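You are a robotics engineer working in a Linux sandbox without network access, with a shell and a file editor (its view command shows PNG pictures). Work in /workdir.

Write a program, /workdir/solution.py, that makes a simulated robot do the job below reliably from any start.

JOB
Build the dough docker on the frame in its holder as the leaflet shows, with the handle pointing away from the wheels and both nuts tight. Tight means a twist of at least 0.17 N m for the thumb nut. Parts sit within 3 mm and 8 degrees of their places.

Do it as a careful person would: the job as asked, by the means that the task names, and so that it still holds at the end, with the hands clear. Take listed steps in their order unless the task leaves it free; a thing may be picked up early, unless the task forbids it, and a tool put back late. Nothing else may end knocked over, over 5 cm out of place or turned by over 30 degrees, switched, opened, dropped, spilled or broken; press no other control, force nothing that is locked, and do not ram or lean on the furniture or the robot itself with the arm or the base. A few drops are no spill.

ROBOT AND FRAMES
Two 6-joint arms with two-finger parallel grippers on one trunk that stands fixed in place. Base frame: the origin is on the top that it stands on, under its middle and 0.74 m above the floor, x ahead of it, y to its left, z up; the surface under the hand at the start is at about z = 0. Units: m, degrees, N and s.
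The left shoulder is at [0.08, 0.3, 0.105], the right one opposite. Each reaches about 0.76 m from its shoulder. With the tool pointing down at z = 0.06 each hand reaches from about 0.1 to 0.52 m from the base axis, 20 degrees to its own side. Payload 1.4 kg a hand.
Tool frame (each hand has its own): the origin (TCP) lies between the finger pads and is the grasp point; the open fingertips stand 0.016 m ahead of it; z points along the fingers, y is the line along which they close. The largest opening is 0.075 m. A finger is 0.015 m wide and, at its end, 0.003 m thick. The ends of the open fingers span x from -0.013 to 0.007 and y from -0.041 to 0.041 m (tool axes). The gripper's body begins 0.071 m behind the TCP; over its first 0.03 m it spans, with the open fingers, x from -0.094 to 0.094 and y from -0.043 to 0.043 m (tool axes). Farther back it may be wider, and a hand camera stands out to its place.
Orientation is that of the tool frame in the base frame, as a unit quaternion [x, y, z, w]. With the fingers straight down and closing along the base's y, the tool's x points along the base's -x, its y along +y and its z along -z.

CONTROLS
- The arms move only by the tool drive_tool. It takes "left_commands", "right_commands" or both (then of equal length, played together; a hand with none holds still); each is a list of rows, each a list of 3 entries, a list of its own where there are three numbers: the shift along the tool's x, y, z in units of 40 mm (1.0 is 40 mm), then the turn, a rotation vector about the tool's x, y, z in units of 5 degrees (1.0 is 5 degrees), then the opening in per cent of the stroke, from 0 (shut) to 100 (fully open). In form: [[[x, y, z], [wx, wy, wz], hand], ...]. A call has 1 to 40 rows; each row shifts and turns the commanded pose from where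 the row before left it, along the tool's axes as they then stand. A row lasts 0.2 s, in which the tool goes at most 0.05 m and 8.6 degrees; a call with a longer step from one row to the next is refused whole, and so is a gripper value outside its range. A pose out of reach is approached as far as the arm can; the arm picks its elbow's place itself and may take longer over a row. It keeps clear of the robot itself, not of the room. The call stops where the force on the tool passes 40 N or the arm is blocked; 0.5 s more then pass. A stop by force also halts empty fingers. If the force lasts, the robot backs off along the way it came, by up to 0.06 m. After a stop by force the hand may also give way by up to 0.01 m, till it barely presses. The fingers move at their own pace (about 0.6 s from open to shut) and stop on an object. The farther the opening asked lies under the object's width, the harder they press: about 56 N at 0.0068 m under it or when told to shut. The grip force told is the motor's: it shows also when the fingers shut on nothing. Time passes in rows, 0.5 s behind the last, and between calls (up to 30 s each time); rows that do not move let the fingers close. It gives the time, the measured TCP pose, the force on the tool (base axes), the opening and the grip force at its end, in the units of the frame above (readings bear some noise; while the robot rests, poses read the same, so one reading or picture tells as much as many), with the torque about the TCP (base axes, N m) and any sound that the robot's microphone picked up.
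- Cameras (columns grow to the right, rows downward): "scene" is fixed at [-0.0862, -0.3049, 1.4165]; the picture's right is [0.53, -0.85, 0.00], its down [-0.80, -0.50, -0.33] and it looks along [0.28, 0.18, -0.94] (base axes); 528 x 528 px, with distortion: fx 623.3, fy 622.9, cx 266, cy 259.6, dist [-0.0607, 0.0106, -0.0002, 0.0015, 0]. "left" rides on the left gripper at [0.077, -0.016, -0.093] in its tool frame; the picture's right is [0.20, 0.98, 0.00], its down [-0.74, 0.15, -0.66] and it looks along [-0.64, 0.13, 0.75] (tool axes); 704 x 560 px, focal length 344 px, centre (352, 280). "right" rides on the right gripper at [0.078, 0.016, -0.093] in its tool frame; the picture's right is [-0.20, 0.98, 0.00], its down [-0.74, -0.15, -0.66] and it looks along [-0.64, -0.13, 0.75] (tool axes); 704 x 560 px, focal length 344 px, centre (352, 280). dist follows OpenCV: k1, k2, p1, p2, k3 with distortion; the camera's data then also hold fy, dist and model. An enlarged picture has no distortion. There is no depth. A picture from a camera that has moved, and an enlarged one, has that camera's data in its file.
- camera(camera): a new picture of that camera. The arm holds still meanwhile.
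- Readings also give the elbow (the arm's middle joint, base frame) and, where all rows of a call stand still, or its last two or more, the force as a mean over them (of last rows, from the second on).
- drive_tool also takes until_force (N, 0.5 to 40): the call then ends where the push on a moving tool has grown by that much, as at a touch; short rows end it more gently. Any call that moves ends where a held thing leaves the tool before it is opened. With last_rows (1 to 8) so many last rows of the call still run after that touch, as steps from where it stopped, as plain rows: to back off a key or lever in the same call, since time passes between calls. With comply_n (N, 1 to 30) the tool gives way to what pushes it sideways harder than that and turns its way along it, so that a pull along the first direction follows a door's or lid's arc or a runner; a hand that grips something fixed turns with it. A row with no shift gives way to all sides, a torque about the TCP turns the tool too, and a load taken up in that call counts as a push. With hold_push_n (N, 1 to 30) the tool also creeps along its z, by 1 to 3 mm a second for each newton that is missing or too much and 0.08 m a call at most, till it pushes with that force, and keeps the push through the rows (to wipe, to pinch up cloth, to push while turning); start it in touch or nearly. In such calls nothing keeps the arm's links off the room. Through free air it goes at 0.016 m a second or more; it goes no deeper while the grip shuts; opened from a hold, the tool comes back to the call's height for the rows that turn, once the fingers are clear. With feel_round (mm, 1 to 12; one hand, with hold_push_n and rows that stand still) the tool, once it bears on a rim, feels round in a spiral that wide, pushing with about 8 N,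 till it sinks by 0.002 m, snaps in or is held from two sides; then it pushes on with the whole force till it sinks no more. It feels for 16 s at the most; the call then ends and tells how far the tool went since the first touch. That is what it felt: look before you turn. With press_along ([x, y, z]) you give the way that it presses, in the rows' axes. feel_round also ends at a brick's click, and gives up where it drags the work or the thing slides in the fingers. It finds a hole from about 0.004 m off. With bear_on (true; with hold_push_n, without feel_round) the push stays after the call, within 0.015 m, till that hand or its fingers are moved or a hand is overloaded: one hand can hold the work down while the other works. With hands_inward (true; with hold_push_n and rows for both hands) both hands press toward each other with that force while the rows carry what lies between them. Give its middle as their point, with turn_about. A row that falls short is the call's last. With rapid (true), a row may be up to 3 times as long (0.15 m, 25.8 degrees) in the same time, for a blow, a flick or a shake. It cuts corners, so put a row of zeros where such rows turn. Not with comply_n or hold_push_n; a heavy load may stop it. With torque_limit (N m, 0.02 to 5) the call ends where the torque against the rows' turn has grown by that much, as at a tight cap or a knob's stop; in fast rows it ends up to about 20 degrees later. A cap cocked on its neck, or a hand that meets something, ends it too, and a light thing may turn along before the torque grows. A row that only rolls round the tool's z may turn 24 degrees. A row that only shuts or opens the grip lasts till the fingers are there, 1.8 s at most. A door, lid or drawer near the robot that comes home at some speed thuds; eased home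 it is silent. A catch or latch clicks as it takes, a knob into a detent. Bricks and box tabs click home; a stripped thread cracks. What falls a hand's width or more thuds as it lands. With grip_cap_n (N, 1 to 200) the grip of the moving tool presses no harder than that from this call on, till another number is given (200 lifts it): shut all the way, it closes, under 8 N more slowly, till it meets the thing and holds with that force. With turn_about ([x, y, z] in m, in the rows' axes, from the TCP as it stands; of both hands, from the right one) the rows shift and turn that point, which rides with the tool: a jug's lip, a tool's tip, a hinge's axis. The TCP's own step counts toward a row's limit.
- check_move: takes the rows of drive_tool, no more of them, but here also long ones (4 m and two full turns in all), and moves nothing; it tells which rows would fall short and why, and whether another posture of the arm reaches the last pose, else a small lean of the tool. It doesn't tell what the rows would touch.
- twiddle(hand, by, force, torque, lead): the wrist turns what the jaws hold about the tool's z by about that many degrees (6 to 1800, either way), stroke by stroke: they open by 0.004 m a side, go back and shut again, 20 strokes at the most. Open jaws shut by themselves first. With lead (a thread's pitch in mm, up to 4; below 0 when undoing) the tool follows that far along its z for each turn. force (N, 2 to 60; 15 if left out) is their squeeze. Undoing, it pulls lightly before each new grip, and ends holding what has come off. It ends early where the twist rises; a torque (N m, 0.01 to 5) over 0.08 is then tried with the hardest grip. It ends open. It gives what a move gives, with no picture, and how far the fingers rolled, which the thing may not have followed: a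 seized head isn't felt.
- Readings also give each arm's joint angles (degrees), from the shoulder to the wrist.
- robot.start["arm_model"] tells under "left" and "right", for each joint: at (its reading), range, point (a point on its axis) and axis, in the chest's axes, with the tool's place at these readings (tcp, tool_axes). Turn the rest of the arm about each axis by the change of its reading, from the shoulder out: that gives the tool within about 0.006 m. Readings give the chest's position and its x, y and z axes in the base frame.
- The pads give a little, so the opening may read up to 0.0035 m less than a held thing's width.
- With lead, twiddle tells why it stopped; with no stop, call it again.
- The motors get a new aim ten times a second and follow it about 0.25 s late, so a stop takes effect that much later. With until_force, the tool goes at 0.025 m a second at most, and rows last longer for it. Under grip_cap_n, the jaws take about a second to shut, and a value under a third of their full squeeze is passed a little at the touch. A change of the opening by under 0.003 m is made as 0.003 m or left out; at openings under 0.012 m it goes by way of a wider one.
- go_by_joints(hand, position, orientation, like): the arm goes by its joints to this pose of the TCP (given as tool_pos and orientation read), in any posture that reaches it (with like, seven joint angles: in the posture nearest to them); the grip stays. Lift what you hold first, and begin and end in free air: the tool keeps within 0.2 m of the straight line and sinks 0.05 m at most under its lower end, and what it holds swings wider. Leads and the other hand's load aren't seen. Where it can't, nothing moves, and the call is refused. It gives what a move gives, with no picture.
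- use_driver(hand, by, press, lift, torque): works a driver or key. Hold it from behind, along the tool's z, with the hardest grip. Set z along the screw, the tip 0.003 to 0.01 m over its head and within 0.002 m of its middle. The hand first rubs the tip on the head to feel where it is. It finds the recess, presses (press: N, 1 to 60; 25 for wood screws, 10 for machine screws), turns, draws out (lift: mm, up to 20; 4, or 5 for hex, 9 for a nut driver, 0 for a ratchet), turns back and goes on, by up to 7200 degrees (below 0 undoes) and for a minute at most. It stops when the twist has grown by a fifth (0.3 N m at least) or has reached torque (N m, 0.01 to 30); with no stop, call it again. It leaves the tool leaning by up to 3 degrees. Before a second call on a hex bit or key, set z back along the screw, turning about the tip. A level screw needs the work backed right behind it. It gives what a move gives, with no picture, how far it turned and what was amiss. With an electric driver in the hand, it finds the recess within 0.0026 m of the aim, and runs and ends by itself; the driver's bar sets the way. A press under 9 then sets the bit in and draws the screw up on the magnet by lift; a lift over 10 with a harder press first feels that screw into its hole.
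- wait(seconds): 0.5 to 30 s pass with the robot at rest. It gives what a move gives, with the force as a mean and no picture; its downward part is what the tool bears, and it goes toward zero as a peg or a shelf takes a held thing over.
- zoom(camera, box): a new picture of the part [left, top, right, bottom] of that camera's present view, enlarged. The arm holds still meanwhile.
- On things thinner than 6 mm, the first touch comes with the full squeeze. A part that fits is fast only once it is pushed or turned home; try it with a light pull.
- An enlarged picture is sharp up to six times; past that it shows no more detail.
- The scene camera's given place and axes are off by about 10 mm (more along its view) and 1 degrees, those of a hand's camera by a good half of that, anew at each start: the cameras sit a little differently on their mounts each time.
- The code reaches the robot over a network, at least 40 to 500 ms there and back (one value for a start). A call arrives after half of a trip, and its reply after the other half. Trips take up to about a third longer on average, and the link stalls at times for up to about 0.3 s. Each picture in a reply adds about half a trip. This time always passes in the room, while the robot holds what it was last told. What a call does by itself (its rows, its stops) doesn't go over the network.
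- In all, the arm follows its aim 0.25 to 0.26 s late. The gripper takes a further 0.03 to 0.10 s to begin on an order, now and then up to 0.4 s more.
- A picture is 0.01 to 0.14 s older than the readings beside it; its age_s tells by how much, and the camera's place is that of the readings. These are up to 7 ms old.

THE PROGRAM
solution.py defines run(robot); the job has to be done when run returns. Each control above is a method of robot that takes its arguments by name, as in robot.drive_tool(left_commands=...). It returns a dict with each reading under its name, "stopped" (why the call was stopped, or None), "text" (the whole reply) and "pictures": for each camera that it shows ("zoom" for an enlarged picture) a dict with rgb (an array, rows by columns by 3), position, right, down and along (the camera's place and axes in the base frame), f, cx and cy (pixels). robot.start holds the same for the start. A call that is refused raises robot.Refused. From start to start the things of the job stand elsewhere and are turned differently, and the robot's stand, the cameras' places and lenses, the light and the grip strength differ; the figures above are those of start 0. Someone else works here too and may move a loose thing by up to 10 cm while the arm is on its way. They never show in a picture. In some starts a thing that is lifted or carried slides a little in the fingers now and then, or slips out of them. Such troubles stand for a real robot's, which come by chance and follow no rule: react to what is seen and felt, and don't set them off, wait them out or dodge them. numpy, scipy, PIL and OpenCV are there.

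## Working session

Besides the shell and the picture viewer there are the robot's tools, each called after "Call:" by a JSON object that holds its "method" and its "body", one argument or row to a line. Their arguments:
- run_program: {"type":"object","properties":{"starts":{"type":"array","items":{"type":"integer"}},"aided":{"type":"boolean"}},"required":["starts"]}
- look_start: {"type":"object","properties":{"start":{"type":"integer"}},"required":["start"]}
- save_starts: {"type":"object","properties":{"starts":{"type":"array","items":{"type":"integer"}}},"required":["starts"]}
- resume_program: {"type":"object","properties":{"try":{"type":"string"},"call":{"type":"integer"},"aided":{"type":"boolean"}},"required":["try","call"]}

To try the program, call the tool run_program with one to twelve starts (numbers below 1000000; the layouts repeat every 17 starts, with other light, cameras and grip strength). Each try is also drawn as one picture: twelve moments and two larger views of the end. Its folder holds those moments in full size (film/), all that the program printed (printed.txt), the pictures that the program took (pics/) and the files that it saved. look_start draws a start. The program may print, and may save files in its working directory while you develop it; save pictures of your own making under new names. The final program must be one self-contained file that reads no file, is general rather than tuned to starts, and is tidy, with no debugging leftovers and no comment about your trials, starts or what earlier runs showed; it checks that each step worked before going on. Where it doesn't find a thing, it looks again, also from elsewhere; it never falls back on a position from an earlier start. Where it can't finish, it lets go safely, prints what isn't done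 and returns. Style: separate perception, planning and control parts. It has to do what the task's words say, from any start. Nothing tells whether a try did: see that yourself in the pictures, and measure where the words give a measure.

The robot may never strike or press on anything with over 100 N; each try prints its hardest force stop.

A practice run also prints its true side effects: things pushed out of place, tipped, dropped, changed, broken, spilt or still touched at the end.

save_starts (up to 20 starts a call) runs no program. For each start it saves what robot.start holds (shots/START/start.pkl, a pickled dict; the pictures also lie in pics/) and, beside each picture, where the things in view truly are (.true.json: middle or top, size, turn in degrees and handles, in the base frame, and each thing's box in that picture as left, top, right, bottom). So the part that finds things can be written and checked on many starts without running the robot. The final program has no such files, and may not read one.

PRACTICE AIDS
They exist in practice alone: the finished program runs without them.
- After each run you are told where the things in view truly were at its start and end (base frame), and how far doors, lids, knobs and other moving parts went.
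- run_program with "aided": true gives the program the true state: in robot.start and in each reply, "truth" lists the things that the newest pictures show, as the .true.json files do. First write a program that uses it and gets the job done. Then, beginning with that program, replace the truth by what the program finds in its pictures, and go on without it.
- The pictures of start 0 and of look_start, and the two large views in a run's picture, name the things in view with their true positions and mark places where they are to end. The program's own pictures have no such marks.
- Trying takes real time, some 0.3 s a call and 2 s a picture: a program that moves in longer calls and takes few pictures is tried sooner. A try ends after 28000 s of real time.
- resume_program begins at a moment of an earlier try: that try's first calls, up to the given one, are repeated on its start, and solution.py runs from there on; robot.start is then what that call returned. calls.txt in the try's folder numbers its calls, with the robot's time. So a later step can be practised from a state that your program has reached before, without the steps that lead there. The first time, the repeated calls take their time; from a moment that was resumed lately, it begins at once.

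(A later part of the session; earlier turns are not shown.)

```bash
cd /workdir/dev && cat src/a_geometry.py src/c_things.py
```

```text
import itertools
import re
from dataclasses import dataclass, field
from functools import lru_cache

import cv2
import numpy as np
from scipy.optimize import least_squares
from scipy.spatial import ConvexHull
from scipy.spatial.transform import Rotation

cv2.setNumThreads(1)

# =============================================================================
# Geometry: poses are 4 x 4 matrices in metres, angles are in degrees
# =============================================================================
MM = 1e-3
UP = np.array([0.0, 0.0, 1.0])


def unit(v):
    return v / np.maximum(np.linalg.norm(v, axis=-1, keepdims=True), 1e-12)


def wrap(angle, period=360.0):
    return (angle + period / 2) % period - period / 2


def direction(angle):
    """Level unit vector with that heading."""
    a = np.radians(angle)
    return np.stack([np.cos(a), np.sin(a), np.zeros_like(a)], axis=-1)


def heading_of(v):
    return np.degrees(np.arctan2(v[..., 1], v[..., 0]))


def angle_between(a, b):
    return np.degrees(np.arccos(np.clip(np.sum(unit(a) * unit(b), axis=-1), -1, 1)))


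def pose(position=(0, 0, 0), rotation=np.eye(3)):
    T = np.eye(4)
    T[:3, :3], T[:3, 3] = rotation, position
    return T


def turn(rotation_vector):
    return Rotation.from_rotvec(np.radians(rotation_vector)).as_matrix()


def turn_vector(rotation):
    return np.degrees(Rotation.from_matrix(rotation).as_rotvec())


def upright(position, yaw=0.0):
    return pose(position, turn(UP * yaw))


def inverse(T):
    return pose(-T[:3, :3].T @ T[:3, 3], T[:3, :3].T)


def carried(T, points):
    return np.asarray(points) @ T[:3, :3].T + T[:3, 3]


def shifted(T, shift):
    return pose(T[:3, 3] + shift, T[:3, :3])


def raised(T, height):
    return shifted(T, UP * height)


def turned_about(T, point, rotation):
    return pose(point + rotation @ (T[:3, 3] - point), rotation @ T[:3, :3])


def shortest_turn(a, b):
    """The least rotation that takes direction a to direction b."""
    return turn(unit(np.cross(a, b)) * angle_between(a, b))


def blend(A, B, share):
    rotation = A[:3, :3] @ turn(share * turn_vector(A[:3, :3].T @ B[:3, :3]))
    return pose(A[:3, 3] + share * (B[:3, 3] - A[:3, 3]), rotation)


def distance(A, B):
    return float(np.linalg.norm(A[:3, 3] - B[:3, 3]))


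def turn_between(A, B):
    return float(np.linalg.norm(turn_vector(A[:3, :3].T @ B[:3, :3])))


def yaw_of(T):
    return float(heading_of(T[:3, 0]))


def lean_of(T):
    return float(angle_between(T[:3, 2], UP))


def spun_about_z(T, angle):
    return T @ upright((0, 0, 0), angle)


def box_corners(low, high):
    return np.array(list(itertools.product(*zip(low, high))), float)

# =============================================================================
# The things of the job (millimetres); each stands on its origin, its bore along z
# =============================================================================
ROUND_POST, SQUARE_POST = -26.0, 26.0     # along the frame's x
PLATE_TOP, SHOULDER, STUD_TOP = 21.0, 133.0, 150.0
REST_HEIGHT = 12.0                        # of the block that the top link lies on
LEAFLET_WIDTH, LEAFLET_LENGTH, LEAFLET_LEAN = 420.0, 325.0, 36.0


@dataclass(frozen=True)
class Solid:
    """What the planner keeps clear of: a box whose sides are widened by a radius."""
    pose: np.ndarray
    half: np.ndarray
    radius: float = 0.0

    def at(self, T):
        return Solid(T @ self.pose, self.half, self.radius)

    def distances(self, points):
        out = np.abs((points - self.pose[:3, 3]) @ self.pose[:3, :3]) - self.half
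        side = np.hypot(np.maximum(out[..., 0], 0), np.maximum(out[..., 1], 0)) - self.radius
        ends = out[..., 2]
        return np.hypot(np.maximum(side, 0), np.maximum(ends, 0)) + np.minimum(np.maximum(side, ends), 0)


def box(low, high):
    return Solid(pose(np.add(low, high) / 2 * MM), np.subtract(high, low) / 2 * MM)


def cylinder(radius, bottom, top, x=0.0):
    return Solid(pose((x * MM, 0, (bottom + top) / 2 * MM)), UP * (top - bottom) / 2 * MM, radius * MM)


def tube_shape(radius, height, bore, chamfer=0.8):
    shape = Shape()
    shape.lathe([(0, 0), (radius - chamfer, 0), (radius, chamfer), (radius, height - chamfer),
                 (radius - chamfer, height), (bore + chamfer, height), (bore, height - chamfer), (bore, 0)], 1.2)
    shape.drum(radius - 0.4, 0, height - chamfer)
    return shape


def wheel_shape(spikes=True):
    shape = tube_shape(17.95, 14, 6.25)
    for out in direction(np.arange(0.0, 360 * spikes, 36)):
        side = np.cross(UP, out)
        shape.rod(18.5 * out + 7 * UP, 27.2 * out + 7 * UP, 2.46, 1.47, 2)
        shape.line(28 * out + 7 * UP - 0.6 * side, 28 * out + 7 * UP + 0.6 * side, UP, out)
    return shape


def nut_shape():
    shape = Shape()
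    shape.lathe([(0, 0), (7.85, 0), (8.25, 0.4), (8.25, 5), (10.8, 5), (11.4, 5.6), (11.4, 5.7)], 0.9)
    shape.lathe([(11.4, 16), (11.4, 16.1), (10.7, 16.8), (3.85, 16.8), (3.05, 16), (3.05, 0)], 0.9)
    shape.rod(6 * UP, 15.5 * UP, 11.8, 11.8, 0.9)
    shape.drum(11.4, 5.3, 16.1)
    shape.drum(8, 0.3, 5.3)
    return shape


def handle_shape():
    shape = Shape()
    shape.block((-13.85, -13, 0), (17.8, 13, 26), 1.2, 1.5)
    for out in direction(np.arange(0.0, 360, 90)):
        side = 4.5 * np.cross(UP, out)
        for face, height in ((-UP, 0), (UP, 26)):
            shape.line(4.9 * out - side + height * UP, 4.9 * out + side + height * UP, face, face, 0.8)
    wood = Shape()
    wood.lathe([(11.3, 18), (12.85, 19.5), (12.85, 121.8), (10.8, 123.9), (0, 123.9)], 2)
    wood.drum(12.5, 19.5, 121.8)
    return shape.add(wood, pose(13 * MM * UP, turn([0, 90, 0])))


def link_shape():
    shape = Shape()
    shape.block((-40, -14, 0), (40, 14, 8), 1.5, 0.4)
    hole = Shape()
    hole.lathe([(4.6, 8), (3.6, 8), (3.6, 0)], 0.8)
    for x in (ROUND_POST, SQUARE_POST):
        shape.add(hole, pose((x * MM, 0, 0)))
    return shape


def frame_shape():
    shape = Shape()
    shape.block((-39.85, -13.85, 13), (39.85, 13.85, 20.8), 2)
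    shape.block((SQUARE_POST - 4.1, -4.1, PLATE_TOP), (SQUARE_POST + 4.1, 4.1, SHOULDER - 0.3), 1.5, 1.3)
    post = Shape()
    post.lathe([(5.91, PLATE_TOP), (5.91, SHOULDER - 1.3), (4.7, SHOULDER - 0.1), (2.93, SHOULDER - 0.1),
                (2.93, SHOULDER)], 1.5)
    post.drum(5.9, PLATE_TOP, SHOULDER - 1.3)
    shape.add(post, pose((ROUND_POST * MM, 0, 0)))
    stud = Shape()
    stud.lathe([(2.92, SHOULDER + 0.5), (2.9, STUD_TOP - 1), (1.9, STUD_TOP), (0, STUD_TOP)], 0.8)
    stud.drum(2.9, SHOULDER, STUD_TOP - 1)
    for x in (ROUND_POST, SQUARE_POST):
        shape.add(stud, pose((x * MM, 0, 0)))
    return shape


def holder_shape():
    shape = Shape()
    shape.block((-65.15, -40.15, 0), (65.15, 40.15, 20.25), 3, 1)
    return shape


@lru_cache(maxsize=32)
def finger_shape(opening):
    """Both fingers in the tool's axes at that opening (mm)."""
    shape = Shape()
    x, y, z = np.eye(3)
    for out in (y, -y):
        def at(*corner):
            return corner[0] * x + (opening / 2 + corner[1]) * out + corner[2] * z
        shape.line(at(7, 1.8, 15), at(7.7, 6.4, -13.3), x, out, 1)
        shape.line(at(7.7, 6.4, -13.3), at(8.2, 20.5, -48), x, out, 1.5)
        shape.line(at(7, 0, 15), at(7.7, 0.4, -13.3), x, -out, 1)
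        shape.line(at(7.7, 0.4, -13.3), at(8.2, 2.5, -48), x, -out, 3)
        shape.line(at(-7.4, 0, 16), at(6, 0, 16), -out, z, 1)
        shape.line(at(-7.4, 0, 15.5), at(-40, 1, -25), -out, -x, 1.5)
        shape.line(at(6.7, 0.6, 15.7), at(6.7, 1.2, 15.7), x, z, 0.4)
        knee = [(7.7, 0.6, -13.3), (7.7, 6.4, -13.3), (-30, 0.8, -13.3), (-30, 6.4, -13.3)]
        shape.solid([at(*c) for c in knee + [(7, 0, 16), (7, 1.8, 16), (-7.4, 0, 16), (-7.4, 1.8, 16)]])
        shape.solid([at(*c) for c in knee + [(8.2, 2.8, -48), (8.2, 20.5, -48), (-55, 4.5, -48), (-55, 20.5, -48)]])
    shape.solid(box_corners((-95, -55, -90), (12, 55, -48)))
    return shape


@dataclass(frozen=True, eq=False)
class Kind:
    name: str
    shape: Shape
    tint: str
    length: float
    height: float
    width: float          # where the fingers take it
    solids: tuple
    spin: float           # the least turn about z that leaves it alike; 0 if any does
    sites: tuple          # where it is taken: x of the grip, height of the fingers' lowest corner, roll about x, cost


WHEEL = Kind("wheel", wheel_shape(), "white", 40, 14, 36, (cylinder(18, 0, 14), cylinder(28.5, 4.5, 9.5)), 36,
             ((0, 7.0, 0, 0),))
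RING = Kind("spacer ring", tube_shape(11.45, 10, 6.3), "green", 23, 10, 23, (cylinder(11.5, 0, 10),), 0,
            ((0, 1.8, 0, 0), (0, 4.0, 0, 4)))
SLEEVE = Kind("sleeve", tube_shape(11.4, 43, 5.95), "black", 30, 43, 23, (cylinder(11.5, 0, 43),), 0,
              ((0, 16.0, 0, 0), (0, 28.0, 0, 0)))
NUT = Kind("thumb nut", nut_shape(), "red", 24, 17, 23.5, (cylinder(12, 0, 17),), 0, ((0, 4.0, 0, 0),))
HANDLE = Kind("handle", handle_shape(), "wood", 138, 26, 26, (box((-14, -13, 0), (124, 13, 26)),), 360,
              ((2, 5.0, 0, 0), (2, 12.0, 0, 0), (2, 17.0, 0, 5), (48, 3.0, 0, 0), (48, 8.0, 15, 20), (48, 8.0, -15, 20)))
LINK = Kind("top link", link_shape(), "any", 80, 8, 28, (box((-40, -14, 0), (40, 14, 8)),), 180, ((0, 1.5, 0, 0),))
TIPS = Kind("fingertips", Shape(), "", 0, 0, 11, (), 0, ((0, 0.0, 0, 0),))     # round a post, to push a part down
STOCK = {WHEEL: 5, RING: 4, SLEEVE: 2, HANDLE: 1, LINK: 1, NUT: 2}

FRAME, HOLDER = frame_shape(), holder_shape()
FRAME_IN_HOLDER = Shape().add(FRAME).add(HOLDER)
HUB = wheel_shape(spikes=False)


@dataclass(eq=False)
class Thing:
    kind: Kind
    pose: np.ndarray

    @property
    def middle(self):
        return carried(self.pose, self.kind.solids[0].pose[:3, 3])

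    def solids(self):
        return [solid.at(self.pose) for solid in self.kind.solids]

    def twin(self):
        """The handle on its next side, or the nut the other way up: it fills the same room and looks much the same."""
        about = self.pose[:3, 0] * {HANDLE: 90, NUT: 180}[self.kind]
        return Thing(self.kind, turned_about(self.pose, self.middle, turn(about)))

    def gap_to(self, point):
        return min(solid.distances(point) for solid in self.solids())


@dataclass(frozen=True)
class Step:
    """One step of the leaflet: the part, and where its origin ends on the frame."""
    kind: Kind
    x: float
    z: float

    @property
    def seat(self):
        return pose((self.x * MM, 0, self.z * MM))

    def __str__(self):
        place = {ROUND_POST: "the round post", SQUARE_POST: "the square post"}.get(self.x, "both studs")
        return f"{self.kind.name} on {place}, {self.z - PLATE_TOP:.0f} mm up"


def leaflet_steps():
    steps = []
    for x, kinds in ((ROUND_POST, [WHEEL] + [RING, WHEEL] * 4), (SQUARE_POST, [SLEEVE, HANDLE, SLEEVE])):
        z = PLATE_TOP
        for kind in kinds:
            steps.append(Step(kind, x, z))
            z += kind.height
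    return steps + [Step(LINK, 0.0, SHOULDER)] + [Step(NUT, x, SHOULDER + LINK.height)
                                                  for x in (ROUND_POST, SQUARE_POST)]
```

```bash
cd /workdir/dev && cat src/g_plan.py
```

```text
# =============================================================================
# Planning: what the arms must keep clear of
# =============================================================================
TABLE = box((-2000, -2000, -500), (2000, 2000, 0))
TRUNK = cylinder(58, 0, 900)
HEADROOM = 22 * MM        # kept over the table on the way, for parts that lie where they are not expected


@lru_cache(maxsize=32)
def finger_balls(opening):
    """Balls (x, y, z, radius) that fill both fingers at that opening (mm), in the tool's axes."""
    balls = []
    for z in (14, 10, 6, 2, -3, -8, -14, -21, -30, -41):
        thickness = np.interp(z, (-48, -13.3, 16), (20.5, 6.4, 1.8))
        radius = max(thickness / 2, 2.0)
        front = np.interp(z, (-48, -25, 16), (-58, -40, -7.4))
        for x in np.linspace(front + radius, 7.2 - radius, round((7.2 - front) / (2.4 * radius)) + 1):
            balls += [(x, side * (opening + thickness) / 2, z, radius) for side in (-1, 1)]
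    return np.array(balls) * MM


def gripper_balls(arm):
    camera = arm.read_mount[:3, 3] / MM
    balls = [(x, y, -69, 17) for x in (-80, -55, -30, -5) for y in (-36, -12, 12, 36)]
    balls += [(-44, 0, -105, 32), (-44, 0, -140, 32), (-44, 0, -170, 42)]
    balls += [(*camera, 17), (*(camera + (9, 0, -22)), 20)]
    balls += [(*(camera + share * ((-20, 0, -125) - camera)), 8) for share in (0.3, 0.5, 0.7)]
    return np.array(balls) * MM


def part_balls(kind, hold):
    """Balls that fill a held part, in the tool's axes."""
    low, high = np.array(kind.solids[-1].half), kind.height * MM
    radius = min(high, kind.width * MM) / 2
    reach = np.maximum(low[:2] + kind.solids[-1].radius - radius, 0)
    spots = [np.linspace(-r, r, round(2 * r / radius) + 1) for r in (*reach, high / 2 - radius)]
    centres = np.array(list(itertools.product(*spots)))
    if kind.solids[-1].radius:
        centres[:, :2] *= np.minimum(1, reach[0] / (np.linalg.norm(centres[:, :2], axis=1, keepdims=True) + 1e-9))
    centres = carried(hold, centres + kind.solids[-1].pose[:3, 3])
    return np.column_stack([centres, np.full(len(centres), radius)])


def rod_between(a, b, radius):
    return Solid(pose((a + b) / 2, shortest_turn(UP, b - a)), UP * (np.linalg.norm(b - a) / 2 + 0.6 * radius), radius)


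def arm_solids(arm, joints):
    shoulder, elbow, knuckle, wrist = arm.bones(joints)
    tool = arm.tool(joints)
    return [rod_between(shoulder, elbow, 0.04), rod_between(elbow, knuckle, 0.06), rod_between(knuckle, wrist, 0.045),
            box((-100, -60, -170), (15, 60, 16)).at(tool), box((0, -35, -130), (95, 35, -75)).at(tool)]


def foot_solids(arm, berth):
    """An arm's foot, with a berth (mm) round it."""
    place = pose((*arm.base[:2], 0))
    plate = Solid(place, np.array([40, 102, 8 + berth]) * MM, berth * MM)
    return [cylinder(max(45, 20 + berth), 0, 135 + berth).at(place), plate]


def gaps(balls, solids, horizon=0.03):
    """For each stack of balls (n, m, 4) the least gap to any of the solids, up to the horizon."""
    least = np.full(len(balls), horizon)
    if not len(balls):
        return least
    middle = balls[..., :3].mean(1)
    extent = (np.linalg.norm(balls[..., :3] - middle[:, None], axis=-1) + balls[..., 3]).max(1)
    for solid in solids:
        near = np.flatnonzero(solid.distances(middle) < extent + horizon)
        if len(near):
            least[near] = np.minimum(least[near], (solid.distances(balls[near, :, :3]) - balls[near, :, 3]).min(1))
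    return least


def placed(balls, poses):
    centres = balls[:, :3] @ poses[:, :3, :3].transpose(0, 2, 1) + poses[:, None, :3, 3]
    return np.concatenate([centres, np.broadcast_to(balls[:, 3:], centres.shape[:2] + (1,))], axis=-1)


def balls_along(a, b, shares, radius):
    centres = a[:, None] + np.array(shares)[:, None] * (b - a)[:, None]
    return np.concatenate([centres, np.full(centres.shape[:2] + (1,), radius)], axis=-1)


class Room:
    """The free room of one arm, with the other arm at the given joint angles; shunned poses have failed before.

    The margin is kept from the joints' limits (degrees) and from obstacles (mm).
    """

    def __init__(self, arm, scene, other, other_joints, shunned=(), margin=3.0):
        self.arm, self.scene, self.shunned, self.margin = arm, scene, shunned, margin
        self.far = scene.furniture() + [TRUNK] + foot_solids(other, 10) + arm_solids(other, other_joints)
        self.fixed = self.far + foot_solids(arm, 10) + scene.fixtures()
        self.berths = foot_solids(other, 70) + foot_solids(arm, 28)     # where the robot may refuse to go

    def things(self, but=None):
        return [solid for thing in self.scene.things() if thing is not but for solid in thing.solids()]

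    def body_gap(self, joints, tools, solids):
        shoulder, elbow, knuckle, wrist = self.arm.bones(joints)
        gripper = placed(gripper_balls(self.arm), tools)
        upper_arm = balls_along(shoulder, elbow, (0.3, 0.55, 0.8, 1.0), 0.042)
        forearm = np.concatenate([balls_along(elbow, knuckle, (0.25, 0.5, 0.75, 1.0), 0.045),
                                  balls_along(knuckle, wrist, (0.5,), 0.042)], axis=1)
        hand = np.concatenate([gripper, placed(np.array([(0, 0, -0.01, 0.045)]), tools)], axis=1)
        offsets, along = hand[..., :3] - shoulder[:, None], unit(elbow - shoulder)[:, None]
        offsets -= np.clip(np.sum(offsets * along, -1, keepdims=True), 0, UPPER_ARM) * along
        own = np.min(np.linalg.norm(offsets, axis=-1) - hand[..., 3], axis=1) - 0.036
        return np.min([gaps(gripper, solids), gaps(forearm, solids), gaps(upper_arm, self.far), own], axis=0)

    def gap(self, joints, opening, load=None):
        """The least gap of the whole arm, and of the balls that it carries, to anything."""
        tools = self.arm.tool(joints)
        balls = finger_balls(round(opening)) if load is None else np.vstack([finger_balls(round(opening)), load])
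        solids = self.fixed + self.things() + [TABLE.at(pose(UP * HEADROOM))]
        return np.minimum(self.body_gap(joints, tools, solids), gaps(placed(balls, tools), solids))

    def cost(self, tools, opening, target=None):
        """How awkward each pose is, with the fingers round the target; infinite where it can't be taken."""
        shape, tools = tools.shape[:-2], tools.reshape(-1, 4, 4)
        joints = self.arm.joints_for(tools)
        slack = self.arm.slack(joints)
        cost = np.full(len(tools), np.inf)
        for T in self.shunned:
            alike = np.sum(tools[:, :3, :3] * T[:3, :3], axis=(1, 2)) > 1 + 2 * np.cos(np.radians(9))
            slack[alike & (np.linalg.norm(tools[:, :3, 3] - T[:3, 3], axis=1) < 0.025)] = 0
        good = np.flatnonzero(slack > self.margin)
        solids = self.fixed + self.things(but=target)
        body = self.body_gap(joints[good], tools[good], solids + [TABLE] + (target.solids() if target else [])) / MM
        good, body = good[body > self.margin], body[body > self.margin]
        balls = placed(finger_balls(round(opening)), tools[good])
        fingers, floor = gaps(balls, solids) / MM, gaps(balls, [TABLE]) / MM
        berth = sum(np.maximum(10 - gaps(placed(part, tools[good]), self.berths) / MM, 0)
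                    for part in (gripper_balls(self.arm), finger_balls(round(opening))))
        awkward = (np.maximum(1 - slack[good] / 12, 0) ** 2 * 6 + np.maximum(1 - body / 15, 0) ** 2 * 8 + 0.3 * berth
                   + np.maximum(1 - fingers / 8, 0) ** 2 * 6 + (joints[good, 4] / 60) ** 2 + (joints[good, 5] / 110) ** 2)
        cost[good] = np.where(np.minimum(fingers, floor) > 0.4 * self.margin, awkward, np.inf)
        return cost.reshape(shape)

    def routes(self, start, goal, opening, load=None):
        """Joint angles to pass through from start to goal, clear of everything: all such ways, the best first."""
        if self.arm.slack(goal) < 0:
            return
        ends = self.arm.tool(np.array([start, goal]))[:, :3, 3]
        end_gaps = self.gap(np.array([start, goal]), opening, load)
        known = {}

        def free(a, b, margin):
            key = (a.tobytes(), b.tobytes(), margin)
            if key not in known:
                joints = np.linspace(a, b, int(np.abs(b - a).max() / 1.5) + 3)
                away = np.linalg.norm(self.arm.tool(joints)[:, None, :3, 3] - ends, axis=-1)
                needed = np.minimum(margin, (end_gaps - 1.5 * MM + 0.25 * away).min(1))
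                known[key] = bool(np.all(self.gap(joints, opening, load) >= needed))
            return known[key]

        outs, ins = self.stopovers(start), self.stopovers(goal)
        ways = [[]] + [[via] for via in outs + ins] + [[a, b] for a in outs for b in ins]
        ways = sorted(([start, *way, goal] for way in ways),
                      key=lambda way: np.abs(np.diff(way, axis=0)).max(1).sum() + 8 * len(way))
        for margin in (22 * MM, 10 * MM):
            for way in ways:
                if all(free(a, b, margin) for a, b in zip(way[:1] + way[-2:0:-1], way[1:2] + way[:1:-1])):
                    yield way[1:]

    def stopovers(self, joints):
        """Postures above this one and nearer to the shoulder."""
        T = self.arm.tool(joints)
        inward = unit((self.arm.base - T[:3, 3]) * (1, 1, 0))
        poses = [shifted(T, UP * up + inward * back) for up in (0.03, 0.07, 0.13) for back in (0, 0.07)]
        poses += [shifted(T, UP * up + inward * 0.16) for up in (0.04, 0.11)]
        poses += [tool_pose((*self.arm.base[:2], 0) + reach * direction(joints[0]) + UP * height, joints[0], 35)
                  for reach, height in ((0.27, 0.13), (0.27, 0.25), (0.38, 0.23))]
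        return [via for via in self.arm.joints_for(np.array(poses)) if self.arm.slack(via) > 2]


# =============================================================================
# Planning: grasps
# =============================================================================
HOVER = 40 * MM           # above a grasp, where the hand looks before it goes down
APPROACH = (18, 14, 10)   # mm of a part's underside above the studs, where the hand looks first; the most that it can
FINGER_PLAY = 14.0        # mm by which the fingers open wider than the part
RELEASE_PLAY = 8.0
REGRIP = 5.0              # the cost of setting a part down and taking it again


@lru_cache(maxsize=8)
def grips(kind):
    """Tool poses in the part's axes that take it between the fingertips, and what each costs."""
    poses, costs = [], []
    for (x, height, roll, cost), heading, tilt in itertools.product(kind.sites, (0, 180), range(-50, 61, 5)):
        if heading and kind.spin < 360:
            continue
        R = tool_pose((0, 0, 0), heading, tilt)[:3, :3]
        lowest = R @ (np.copysign(7.0, tilt), 0, 16)
        lead = np.interp(tilt, (-25, 25), (-1, 1)) * (7.5 if kind is WHEEL else 5.5 if height < 4.5 else 3.5)
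        over = R @ (lead, 0, 16)
        level = pose(np.array([x - over[0], 0, height - lowest[2]]) * MM, R)
        poses.append(turned_about(level, UP * kind.height / 2 * MM, turn([roll, 0, 0])))
        costs.append(cost + ((tilt - 32) / 20) ** 2 + (20 if kind is WHEEL and not 25 <= abs(tilt) <= 60 else 0))
    return np.array(poses), np.array(costs)


def spins(step, finest=10):
    return np.array([upright((0, 0, 0), angle) for angle in np.arange(0, 360, step or finest)])


@dataclass
class Transfer:
    """How a part is taken from where it lies, and where it is taken to."""
    arm: Arm
    thing: Thing
    grip: np.ndarray      # the tool in the part's axes
    pick: np.ndarray      # the tool where it takes the part
    stop: np.ndarray      # where the part is set down for a better grip; None if it goes straight to its seat
    cost: float


def lifted(poses, heights):
    poses = np.repeat(poses[..., None, :, :], len(heights), axis=-3)
    poses[..., 2, 3] += heights
    return poses


def likenesses(thing):
    """The poses of a part that cannot be told from its own, and that do not stand on their heads."""
    poses = thing.pose @ spins(thing.kind.spin)
    if thing.kind is not NUT:
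        poses = np.concatenate([poses, poses @ pose(UP * thing.kind.height * MM, turn([180, 0, 0]))])
    return poses[poses[:, 2, 2] > min(-0.5, poses[:, 2, 2].max() - 0.1)]


def pick_costs(room, thing):
    """For each grip on a part, the best tool pose and its cost."""
    kind = thing.kind
    poses, costs = grips(kind)
    tools = likenesses(thing)[None] @ poses[:, None]
    cost = room.cost(tools, kind.width + FINGER_PLAY, thing) + 100 * (tools[..., 2, 1] - poses[:, None, 2, 1]) ** 2
    fine = np.isfinite(cost)
    cost[fine] += 0.3 * room.cost(lifted(tools[fine], [HOVER / 2, HOVER]), kind.width + FINGER_PLAY, thing).sum(1)
    return tools[np.arange(len(poses)), cost.argmin(1)], cost.min(1) + costs / 2


def free_descent(room, step, tools):
    """How far above its seat (m) each grip must let the part go, and how awkward the way there is."""
    top = STUD_TOP + APPROACH[-1] - step.z
    worst, left = np.zeros(len(tools)), np.full(len(tools), np.inf)
    going = np.arange(len(tools))
    for height in np.linspace(top, 1.5, int(top / 7) + 2):
        cost = room.cost(lifted(tools[going], [height * MM])[:, 0], step.kind.width + RELEASE_PLAY)
        if step.z + height > SHOULDER - min(step.kind.height, 20) - 8:
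            worst[going] = np.maximum(worst[going], cost)
        going = going[cost < worst[going] + 4]
        left[going] = height * MM
    return left, worst


def stroke_lengths(cost):
    """From the costs of headings all round, how far the hand can turn clockwise from each."""
    easy = cost < 7
    lengths, going = np.zeros(cost.shape), easy
    for back in range(1, cost.shape[-1]):
        going = going & np.roll(easy, back, axis=-1)
        lengths += going * 360 / cost.shape[-1]
    return lengths


def mount_costs(room, step, poses):
    """For each of these grips, the best pose of the seated part and its cost."""
    kind = step.kind
    seats = room.scene.frame @ step.seat @ spins(kind.spin if kind.spin > 90 else 0)
    left, worst = free_descent(room, step, (seats[None] @ poses[:, None]).reshape(-1, 4, 4))
    cost = (worst + (left / 0.035) ** 2).reshape(len(poses), -1)
    if kind in (LINK, NUT, TIPS):
        cost[left.reshape(cost.shape) > 2 * MM] = np.inf
    if kind is HANDLE:      # it jams unless it is held at its bore till all of that is on the post
        cost[left.reshape(cost.shape) > (SHOULDER - kind.height - step.z) * MM] = np.inf
        cost[np.abs(poses[:, 0] @ np.append(PAD, 1)) > 16 * MM] = np.inf
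    if kind is NUT:
        cost = cost / 2 + (240 / (stroke_lengths(cost) + 1e-3)) ** 2
    return seats[cost.argmin(1)], cost.min(1)


def plan_push(room, step):
    """The tool's pose with its fingertips on the seated part, on both sides of the post, and the cost of that."""
    poses, costs = grips(TIPS)
    seats, cost = mount_costs(room, Step(TIPS, step.x, step.z + step.kind.height + 3), poses)
    best = np.argmin(cost + costs)
    return raised(seats[best] @ poses[best], -3 * MM), cost[best] + costs[best]


def spare_places(room, kind, attitude=np.eye(3), period=360):
    """Poses of a part in that attitude, turned every 30 degrees of the period, at clear places in reach of both arms."""
    solids = room.fixed + room.things()
    grid = np.array([(x, y, 0.01) for x in np.arange(0.18, 0.43, 0.02) for y in np.arange(-0.4, 0.41, 0.02)])
    clear = np.min([solid.distances(grid) for solid in solids], axis=0)
    lowest = np.min(kind.shape.creases[:, 0] @ attitude[2])
    lie = pose(-attitude @ kind.solids[0].pose[:3, 3] * (1, 1, 0) - lowest * UP, attitude)
    places = []
    for _ in range(6):
        spot = grid[np.argmax(np.minimum(clear, 0.11) - 0.08 * np.abs(grid[:, 1]))] * (1, 1, 0)
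        clear[np.linalg.norm(grid - spot, axis=1) < 0.1] = 0
        places += [upright(spot, yaw) @ lie for yaw in range(0, period, 30)]
    return np.array([T for T in places if gaps(part_balls(kind, T)[None], solids)[0] > 15 * MM]).reshape(-1, 4, 4)


def resting_places(room, kind, grip, attitude=np.eye(3)):
    """Poses at which a part that is held by that grip can be set down in that attitude, the handiest first."""
    places = spare_places(room, kind, attitude)
    cost = room.cost(lifted(places @ grip, [2 * MM])[:, 0], kind.width + RELEASE_PLAY)
    return places[np.argsort(cost)[:np.isfinite(cost).sum()]]


def plan_turn_over(rooms, thing):
    """A move that sets a handle or a nut down so far turned that it tips onto its next side."""
    kind, plans = thing.kind, []
    poses = grips(kind)[0]
    for room, sense in itertools.product(rooms, (-1, 1)):
        picks, picking = pick_costs(room, thing.twin())
        puts = spare_places(room, kind, turn(sense * np.array([66, 0, 0] if kind is HANDLE else [0, 85, 0])))[:, None] @ poses
        cost = room.cost(puts, kind.width) + picking
        if np.isfinite(cost).any():
            i, k = np.unravel_index(cost.argmin(), cost.shape)
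            grip = inverse(thing.pose) @ picks[k]
            plans.append(Transfer(room.arm, thing, grip, picks[k], puts[i, k] @ inverse(grip), cost[i, k]))
    return min(plans, key=lambda plan: plan.cost, default=None)


def plan_transfer(rooms, things, step):
    """The next move of one of these parts: to its seat, or to where a grip for that can be had."""
    poses, costs = grips(step.kind)
    mounting = np.array([mount_costs(room, step, poses)[1] for room in rooms]) + costs / 2

    def table(stops):
        return map(np.array, zip(*[zip(*[pick_costs(room, stop) for room in rooms]) for stop in stops]))

    def cheapest(total):
        return np.unravel_index(total.argmin(), total.shape), total.min()

    picks, picking = table(things)
    (i, a, k), cost = cheapest(picking + mounting)
    best = Transfer(rooms[a].arm, things[i], poses[k], picks[i, a, k], None, cost)
    stops = [Thing(step.kind, T) for T in spare_places(rooms[0], step.kind, period=step.kind.spin if step.kind.spin > 90 else 1)]
    if stops and cost > REGRIP + mounting.min():
        puts, putting = table(stops)
        rest = (putting + mounting).min((1, 2))
        hops = (putting[:, None] + putting[None]).min((2, 3)) + REGRIP
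        for _ in range(2):
            rest = np.minimum(rest, (hops + rest).min(1))
        (i, j, a, k), cost = cheapest(picking[:, None] + (putting + rest[:, None, None])[None] + REGRIP)
        if cost < best.cost:
            best = Transfer(rooms[a].arm, things[i], poses[k], picks[i, a, k], puts[j, a, k] @ inverse(poses[k]), cost)
    if np.isfinite(best.cost):
        return best
    return plan_turn_over(rooms, things[0]) if step.kind in (HANDLE, NUT) and lean_of(things[0].pose) > 45 else None


# =============================================================================
# Planning: places to wait and to look from
# =============================================================================
def parking(arm):
    swing = 75 * arm.outward
    return tool_pose(np.append(arm.base[:2], 0.22) + 0.22 * direction(swing), swing, 30)


def lookouts(room, point, across):
    """Poses from which the camera sees the point from well aside of that heading, the best first."""
    choices = np.array(list(itertools.product(range(-130, 131, 10), (0.14, 0.19, 0.24), (30, 40, 50))))
    tools = np.array([tool_pose(point - back * direction(heading) + 0.03 * UP, heading, tilt)
                      for heading, back, tilt in choices])
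    cost = room.cost(tools, MAX_OPENING) + 10 * choices[:, 1] + 8 * np.cos(np.radians(choices[:, 0] - across)) ** 2
    fine = np.flatnonzero(np.isfinite(cost))
    fine = fine[room.gap(room.arm.joints_for(tools[fine]), MAX_OPENING) > 25 * MM]
    return tools[fine[np.argsort(cost[fine])]]


def clearness(reach):
    """The chance that a part is made out from that far."""
    return np.clip((MAP_RANGE - reach) / 0.3, 0, 0.85)


def likely_places(rooms, near):
    """For each point of the table's map, the odds that a part lost near that point, or never seen, lies there."""
    odds = 0.004 * np.max([np.linalg.norm(MAP_POINTS - room.arm.base, axis=-1) < 0.66 for room in rooms], axis=0)
    if near is not None:
        odds += (1 + (np.linalg.norm((MAP_POINTS - near)[..., :2], axis=-1) / 0.13) ** 2) ** -2.5
    return odds * (np.min([solid.distances(MAP_POINTS) for solid in rooms[0].fixed], axis=0) > 0)


def overlooks(room, odds):
    """Poses from which the camera sees the table, each with the share of the odds that it covers."""
    arm, cover = room.arm, room.scene.cover()
    tools = np.array([tool_pose(np.append(arm.base[:2], height) + reach * direction(swing), swing + aside, tilt)
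                      for swing in range(-100, 101, 20) for aside in (-70, -35, 0, 35, 70)
                      for reach, height, tilt in ((0.18, 0.14, 0), (0.26, 0.17, 0), (0.34, 0.18, 15), (0.42, 0.19, 25),
                                                  (0.5, 0.18, 30))])
    tools = tools[np.isfinite(room.cost(tools, 0))]
    tools = tools[room.gap(arm.joints_for(tools), 0) > 25 * MM]
    marks = np.searchsorted(np.cumsum(odds), (np.arange(200) + 0.5) / 200 * odds.sum())
    points = MAP_POINTS.reshape(-1, 3)[marks]
    views = []
    for T in tools:
        camera = T @ arm.camera_in_tool
        local = carried(inverse(camera), points)
        chance = clearness(np.linalg.norm(local, axis=1)) * arm.lens.contains(arm.lens.project(local), 30)
        seen = np.flatnonzero(chance)
        hidden = (finger_shape(0).hides(carried(inverse(T), points[seen]), arm.camera_in_tool[:3, 3])
                  | cover.hides(points[seen], camera[:3, 3]))
        views.append((chance[seen[~hidden]].sum() / len(points), T))
    return views
```

```bash
cd /workdir/dev && cat src/h_hand.py src/i_crew.py src/j_survey.py
```

```text
# =============================================================================
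# Control: one hand
# =============================================================================
ROW_SHIFT, ROW_TURN = 0.04, 7.5       # the longest row used
ROWS_PER_CALL = 40


class Setback(Exception):
    """A step did not go as planned; the job looks again and retries."""


class Unfinished(Exception):
    """A step cannot be done, and retrying would not help."""


class Hand:
    """Drives one arm with its gripper, and takes pictures with its camera."""

    def __init__(self, robot, side):
        self.robot, self.side, self.arm = robot, side, Arm(side, robot.start)
        self.reply = robot.start
        self.anchor()
        self.asked = MAX_OPENING
        self.held = self.hold = None     # the part in the fingers, and its pose in the tool's axes
        self.shunned = []                # poses that it failed to take

    def anchor(self):
        """Takes the command to be where the tool is, as at the start and after a stop."""
        self.aim = self.reading          # the commanded pose
        self.course = self.joints        # where the joints would stand if the hand touched nothing
        self.bias = np.zeros(6)          # by how much the command has to lead that, apart from friction
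        self.moves = 0                   # through free air, that the bias was learnt from

    @property
    def reading(self):
        return read_pose(self.reply, self.side)

    @property
    def joints(self):
        return self.arm.read_joints(self.reading)

    @property
    def tool(self):
        return self.arm.tool(self.joints)

    @property
    def opening(self):
        return self.reply[f"{self.side}_width"] / MM

    @property
    def strain(self):
        """How far the command lies beyond the tool, in the base frame."""
        return (self.arm.tool(self.course) - self.tool)[:3, 3]

    @property
    def holding(self):
        return self.held is not None and -4.5 < self.opening - self.held.width < 3

    def rows(self, aims):
        steps = [inverse(a) @ b for a, b in zip([self.aim, *aims], aims)]
        return {f"{self.side}_commands": [[(step[:3, 3] / 0.04).tolist(), (turn_vector(step[:3, :3]) / 5).tolist(),
                                           100 * self.asked / MAX_OPENING] for step in steps]}

    def refusals(self, way, beyond=()):
        """Asks the robot whether it would refuse the way to its end, and whether any of the joint angles beyond it."""
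        corners = np.array([self.joints, *way])
        lengths = np.append(0, np.cumsum(np.abs(np.diff(corners, axis=0)).max(1) + 1e-6))
        marks = np.linspace(0, lengths[-1], min(ROWS_PER_CALL - len(beyond), int(lengths[-1] / 5) + 2))
        joints = np.column_stack([np.interp(marks, lengths, column) for column in corners.T])
        try:
            text = self.robot.check_move(**self.rows(self.arm.reading(np.vstack([joints, *beyond]))))["text"]
        except self.robot.Refused:
            return True, False
        short = re.search(r"fall short: row ([\d, ]+)", text)
        rows = np.array(re.findall(r"\d+", short.group(1)) if short else [], int)
        note("   refusal", text[:60], "...", text[text.find("("):][:70]) if short else 0  # DBG
        return bool(np.any(rows < len(joints))), bool(np.any(rows >= len(joints)))

    def drive(self, aims, **options):
        """Plays one row for each commanded pose; tells why it was stopped, if it was."""
        for first in range(0, len(aims), ROWS_PER_CALL):
            batch = aims[first:first + ROWS_PER_CALL]
            try:
                self.reply = self.robot.drive_tool(**self.rows(batch), **options)
            except self.robot.Refused as refusal:
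                raise Setback(f"the {self.side} arm refused a move: {refusal}") from None
            self.aim = batch[-1]
            if self.reply["stopped"]:
                self.anchor()
                return self.reply["stopped"]
        return None

    def follow(self, way, pace=1.0, opening=None, **options):
        """Runs through these joint angles, easing in and out; a new opening is reached first."""
        corners = [self.course, *way]
        if self.arm.slack(np.array(corners[1:])).min() < -1:
            raise Setback(f"the {self.side} arm cannot reach that far")
        joints = np.vstack([np.linspace(a, b, int(np.abs(b - a).max() / 2) + 2) for a, b in zip(corners, corners[1:])])
        poses = self.arm.reading(joints)
        rows = np.cumsum([0] + [max(distance(a, b) / ROW_SHIFT, turn_between(a, b) / ROW_TURN) / pace + 1e-9
                                for a, b in zip(poses, poses[1:])])
        speeds = np.ones(1)
        while speeds.sum() < rows[-1]:
            ramp = np.arange(len(speeds) + 1)
            speeds = np.minimum(1, 0.4 * (1 + np.minimum(ramp, ramp[::-1])))
        marks = np.append(0, np.cumsum(speeds)) / speeds.sum() * rows[-1]
        joints = np.column_stack([np.interp(marks, rows, column) for column in joints.T])
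        aims, sense = [], np.zeros(6)
        if opening is not None:
            aims, self.asked = [self.aim], opening
        for before, after in zip(joints, joints[1:]):
            sense = np.clip(sense + (after - before) / 0.12, -1, 1)
            aims.append(self.arm.reading(after + self.bias + sense * self.arm.friction(after)))
        self.course = joints[-1]
        return self.drive(aims, **options)

    def travel(self, way, pace=1.0, **options):
        """Follows a way through free air."""
        self.course = self.joints
        stopped = self.follow(way, pace, **options)
        if stopped:
            raise Setback(stopped)
        if "out of reach" not in self.reply["text"]:
            self.moves += 1
            self.bias += (self.course - self.joints) * max(0.15, 1 / (self.moves + 0.3))
        elif np.linalg.norm(self.strain) > 6 * MM:
            raise Setback(f"the {self.side} arm fell short")

    def line(self, goal):
        """Joint angles along the straight line of the tool from its course to the goal."""
        start = self.arm.tool(self.course)
        count = int(max(distance(start, goal) / 0.008, turn_between(start, goal) / 4)) + 1
        return self.arm.joints_for(np.array([blend(start, goal, (k + 1) / count) for k in range(count)]))

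    def glide(self, goal, pace=0.5, **options):
        self.course = self.joints
        self.travel(self.line(goal), pace, **options)

    def press(self, goal, pace=0.25, **options):
        """Moves the command along a straight line, whether or not the tool can follow."""
        return self.follow(self.line(goal), pace, **options)

    def settle(self, goal, tolerance, point=(0, 0, 0), tries=3):
        """Goes to the goal, and tries anew till that point of the tool is within the tolerance (twice that in height)."""
        for _ in range(tries):
            self.glide(goal, 0.3)
            miss = carried(self.tool, point) - carried(goal, point)
            note("   settle", miss / MM)  # DBG
            if np.linalg.norm(miss * (1, 1, 0.5)) < tolerance:
                break

    def rise(self, height, pace=0.6):
        """Goes straight up by that much, or by as much of it as is in reach."""
        joints = self.arm.joints_for(lifted(self.tool, np.linspace(0, height, 12)))
        reached = int(np.cumprod(self.arm.slack(joints) > -0.5).sum())
        if height > MM and reached > 1:
            self.travel(joints[1:reached], pace)

    def open_to(self, opening, force=200):
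        self.asked = float(np.clip(opening, 0, MAX_OPENING))
        self.drive([self.aim], grip_cap_n=force)

    def look(self, point=None, zoom=2.0, wide=False):
        """A view from the camera: wide, enlarged round a point, or both."""
        lens, pictures = self.arm.lens, []
        if point is not None:
            half = lens.size / zoom / 2
            middle = np.clip(lens.project(carried(inverse(self.arm.camera(self.joints)), point)), half, lens.size - half)
            corners = np.concatenate([middle - half, middle + half]).astype(int).tolist()
            pictures.append(self.robot.zoom(camera=self.side, box=corners)["pictures"]["zoom"])
        if point is None or wide:
            pictures.append(self.robot.camera(camera=self.side)["pictures"][self.side])
        view = View([Picture.of(data) for data in pictures])
        joints = self.arm.read_joints(camera_pose(pictures[0]) @ inverse(self.arm.read_mount))
        return Shot(self.arm, joints, view.behind(finger_shape(round(self.opening)), inverse(self.arm.camera_in_tool)))


# =============================================================================
# Control: both hands in the scene
# =============================================================================
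class Crew:
    def __init__(self, robot):
        self.hands = [Hand(robot, side) for side in ("left", "right")]
        self.scene = Scene()

    def other(self, hand):
        return self.hands[1 - self.hands.index(hand)]

    def room(self, hand, alone=False, margin=3.0):
        """The hand's free room, with the other hand where it is, or else parked."""
        other = self.other(hand)
        joints = other.arm.joints_for(parking(other.arm)) if alone else other.joints
        return Room(hand.arm, self.scene, other.arm, joints, hand.shunned, margin)

    def way(self, hand, T, beyond=()):
        """A free way to that pose that the robot accepts, along with the poses beyond it; None if there is none."""
        load = part_balls(hand.held, hand.hold) if hand.held else None
        beyond = [hand.arm.joints_for(further) for further in beyond]
        if beyond and hand.arm.slack(np.array(beyond)).min() < -1:
            return None
        routes = self.room(hand).routes(hand.joints, hand.arm.joints_for(T), max(hand.opening, hand.asked), load)
        for way in itertools.islice(routes, 10):
            on_the_way, at_the_end = hand.refusals(way, beyond)
            if at_the_end:
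                break
            if not on_the_way:
                return way
        return None

    def go(self, hand, poses):
        """Goes to the first of the poses that there is a way to; tells whether there was any."""
        for T in poses:
            way = self.way(hand, T)
            if way is not None:
                hand.travel(way)
                return True
        return False

    def park(self, hand):
        T = parking(hand.arm)
        if distance(hand.tool, T) > 0.02 and not self.go(hand, [T]):
            hand.rise(0.04)
            if not self.go(hand, [T]):
                raise Setback(f"no free way for the {hand.side} arm to stand aside")


# =============================================================================
# Control: looking round
# =============================================================================
# Poses of the left hand (x, y, z, heading, tilt) that see its half of the table; the right hand mirrors them.
ROUND_OF_VIEWS = ((0.40, 0.33, 0.17, 3, 20), (0.30, 0.33, 0.17, 5, 5), (0.17, 0.12, 0.15, -65, 0),
                  (0.27, 0.15, 0.17, -35, 5), (0.27, 0.30, 0.15, -95, 0), (0.24, 0.48, 0.15, -55, 0))
# Poses that see the frame from close by: distance short of it, height, heading from the arm's own, tilt.
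CALIBRATION_VIEWS = ((0.12, 0.19, 0, 20), (0.07, 0.195, 0, 35), (0.02, 0.195, 45, 45), (0.02, 0.195, -45, 45),
                     (0.04, 0.2, 0, 55))
SPARE_VIEWS = ((0.14, 0.18, 30, 25), (0.14, 0.18, -30, 25), (0.17, 0.15, 0, 35))
MOST_GLANCES = 30


class Survey:
    """Finds the cameras, the frame, the errors of the arms and the parts."""

    def __init__(self, crew):
        self.crew, self.scene = crew, crew.scene
        self.calibration = Calibration([hand.arm for hand in crew.hands])
        self.shots = []

    def maps(self):
        cover = self.scene.cover()
        return [TableMap(shot, cover) for shot in self.shots]

    def look_round(self):
        for hand in self.crew.hands:
            self.find_camera(hand)
        for hand in self.crew.hands:
            self.shots.append(hand.look())
            side = hand.arm.outward
            for x, y, z, heading, tilt in ROUND_OF_VIEWS:
                if self.crew.go(hand, [tool_pose((x, y * side, z), heading * side, tilt)]):
                    self.shots.append(hand.look())
        self.find_frame()
        for hand in self.crew.hands:
            self.crew.park(self.crew.other(hand))
            self.calibrate(hand)
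        self.scene.leaflet = find_leaflet(self.shots)
        maps = self.maps()
        find_parts(maps, self.scene, fallen=False)
        self.search(maps)

    @staticmethod
    def find_camera(hand):
        """Finds where the camera sits on the hand, from how it sees the fingers."""
        views = {}
        for opening in (MAX_OPENING, 0):
            hand.open_to(opening)
            views[opening] = View(hand.look(hand.tool[:3, 3], 2.4, wide=True).view.pictures)
        fit = fit_mount(hand.arm, views.pop(0), views)
        note("mount", hand.side, fit.support, (inverse(fit.pose) - hand.arm.read_mount)[:3, 3] / MM)  # DBG
        hand.arm.mount = inverse(fit.pose)

    def find_frame(self):
        self.scene.leaflet = find_leaflet(self.shots)
        first = self.maps()
        for maps in itertools.chain([first], ([table] for table in self.glances(first))):
            self.scene.holder = self.scene.frame = find_holder(maps)
            if self.scene.holder is not None:
                return
        raise Unfinished("the frame is not to be seen")

    def calibrate(self, hand):
        for number, (back, height, aside, tilt) in enumerate(CALIBRATION_VIEWS + SPARE_VIEWS):
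            count, place = self.calibration.count(hand.arm), self.scene.holder[:3, 3]
            if number >= len(CALIBRATION_VIEWS) and count >= 3:
                break
            heading = heading_of(place - hand.arm.base)
            T = tool_pose(place - back * direction(heading) + height * UP, heading + aside, tilt)
            if not np.isfinite(self.crew.room(hand).cost(T[None], 0)[0]) or not self.crew.go(hand, [T]):
                continue
            shot = hand.look(place + 0.1 * UP, 2, wide=True)
            self.shots.append(shot)
            fit, lead = sight_holder(shot, self.scene.holder, roughly=count == 0)
            note("calib", hand.side, round(fit.support, 2), fit.count, round(lead))  # DBG
            if fit.support > 0.45:
                self.calibration.add(shot, fit, lead)
                self.scene.holder = self.scene.frame = self.calibration.holder
        note("errors", hand.arm.errors, self.calibration.place)  # DBG
        if not self.calibration.count(hand.arm):
            raise Unfinished(f"the {hand.side} camera does not make out the frame")

    def glances(self, maps, near=None):
        """New views of the table, each time of where something that those maps miss is likeliest to be."""
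        rooms = [self.crew.room(hand, alone=True) for hand in self.crew.hands]
        odds, taken = likely_places(rooms, near), []
        for _ in range(MOST_GLANCES):
            odds = odds * np.maximum(np.prod([1 - table.seen * clearness(table.range) for table in maps], axis=0), 0.06)
            views = [(share / (1 + distance(hand.tool, T)), hand, T) for hand, room in zip(self.crew.hands, rooms)
                     for share, T in overlooks(room, odds) if not any(np.allclose(T, before) for before in taken)]
            _, hand, T = max(views, key=lambda view: view[0])
            taken.append(T)
            self.crew.park(self.crew.other(hand))
            hand.asked = 0
            maps = [TableMap(hand.look(), self.scene.cover())] if self.crew.go(hand, [T]) else []
            note("glance", hand.side, T[:3, 3], ht(T), len(maps))  # DBG
            [draw(table.shot, [], "glance") for table in maps]  # DBG
            yield from maps

    def search(self, maps=()):
        """Looks for the parts that are missing, till none is or all the table has been seen."""
        near, self.scene.lost_near = self.scene.lost_near, None
        glances = self.glances(maps, near)
        while any(self.scene.missing(kind) for kind in STOCK) and (table := next(glances, None)):
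            find_parts([table], self.scene, fallen=not maps)

    def inspect(self):
        """Checks that the finished docker stands upright in its holder."""
        middle = carried(self.scene.frame, UP * 0.09)
        for hand in self.crew.hands:
            self.crew.park(self.crew.other(hand))
            hand.asked = MAX_OPENING
            poses = lookouts(self.crew.room(hand), middle + 0.06 * UP, yaw_of(self.scene.frame))
            if self.crew.go(hand, poses[:6]):
                shot = hand.look(middle, 1.5)
                fit = locate(self.scene.assembly(), shot.view, [shot.seen(self.scene.frame)], trust(3 * MM, 2, 2), 10 * MM)
                note("inspect", fit.support, fit.count, lean_of(shot.camera @ fit.pose))  # DBG
                draw(shot, [(self.scene.assembly(), fit.pose)], "inspect")  # DBG
                if fit.support > 0.3 and lean_of(shot.camera @ fit.pose) < 6:
                    return
        raise Unfinished("the docker is not seen to stand upright in its holder")
```

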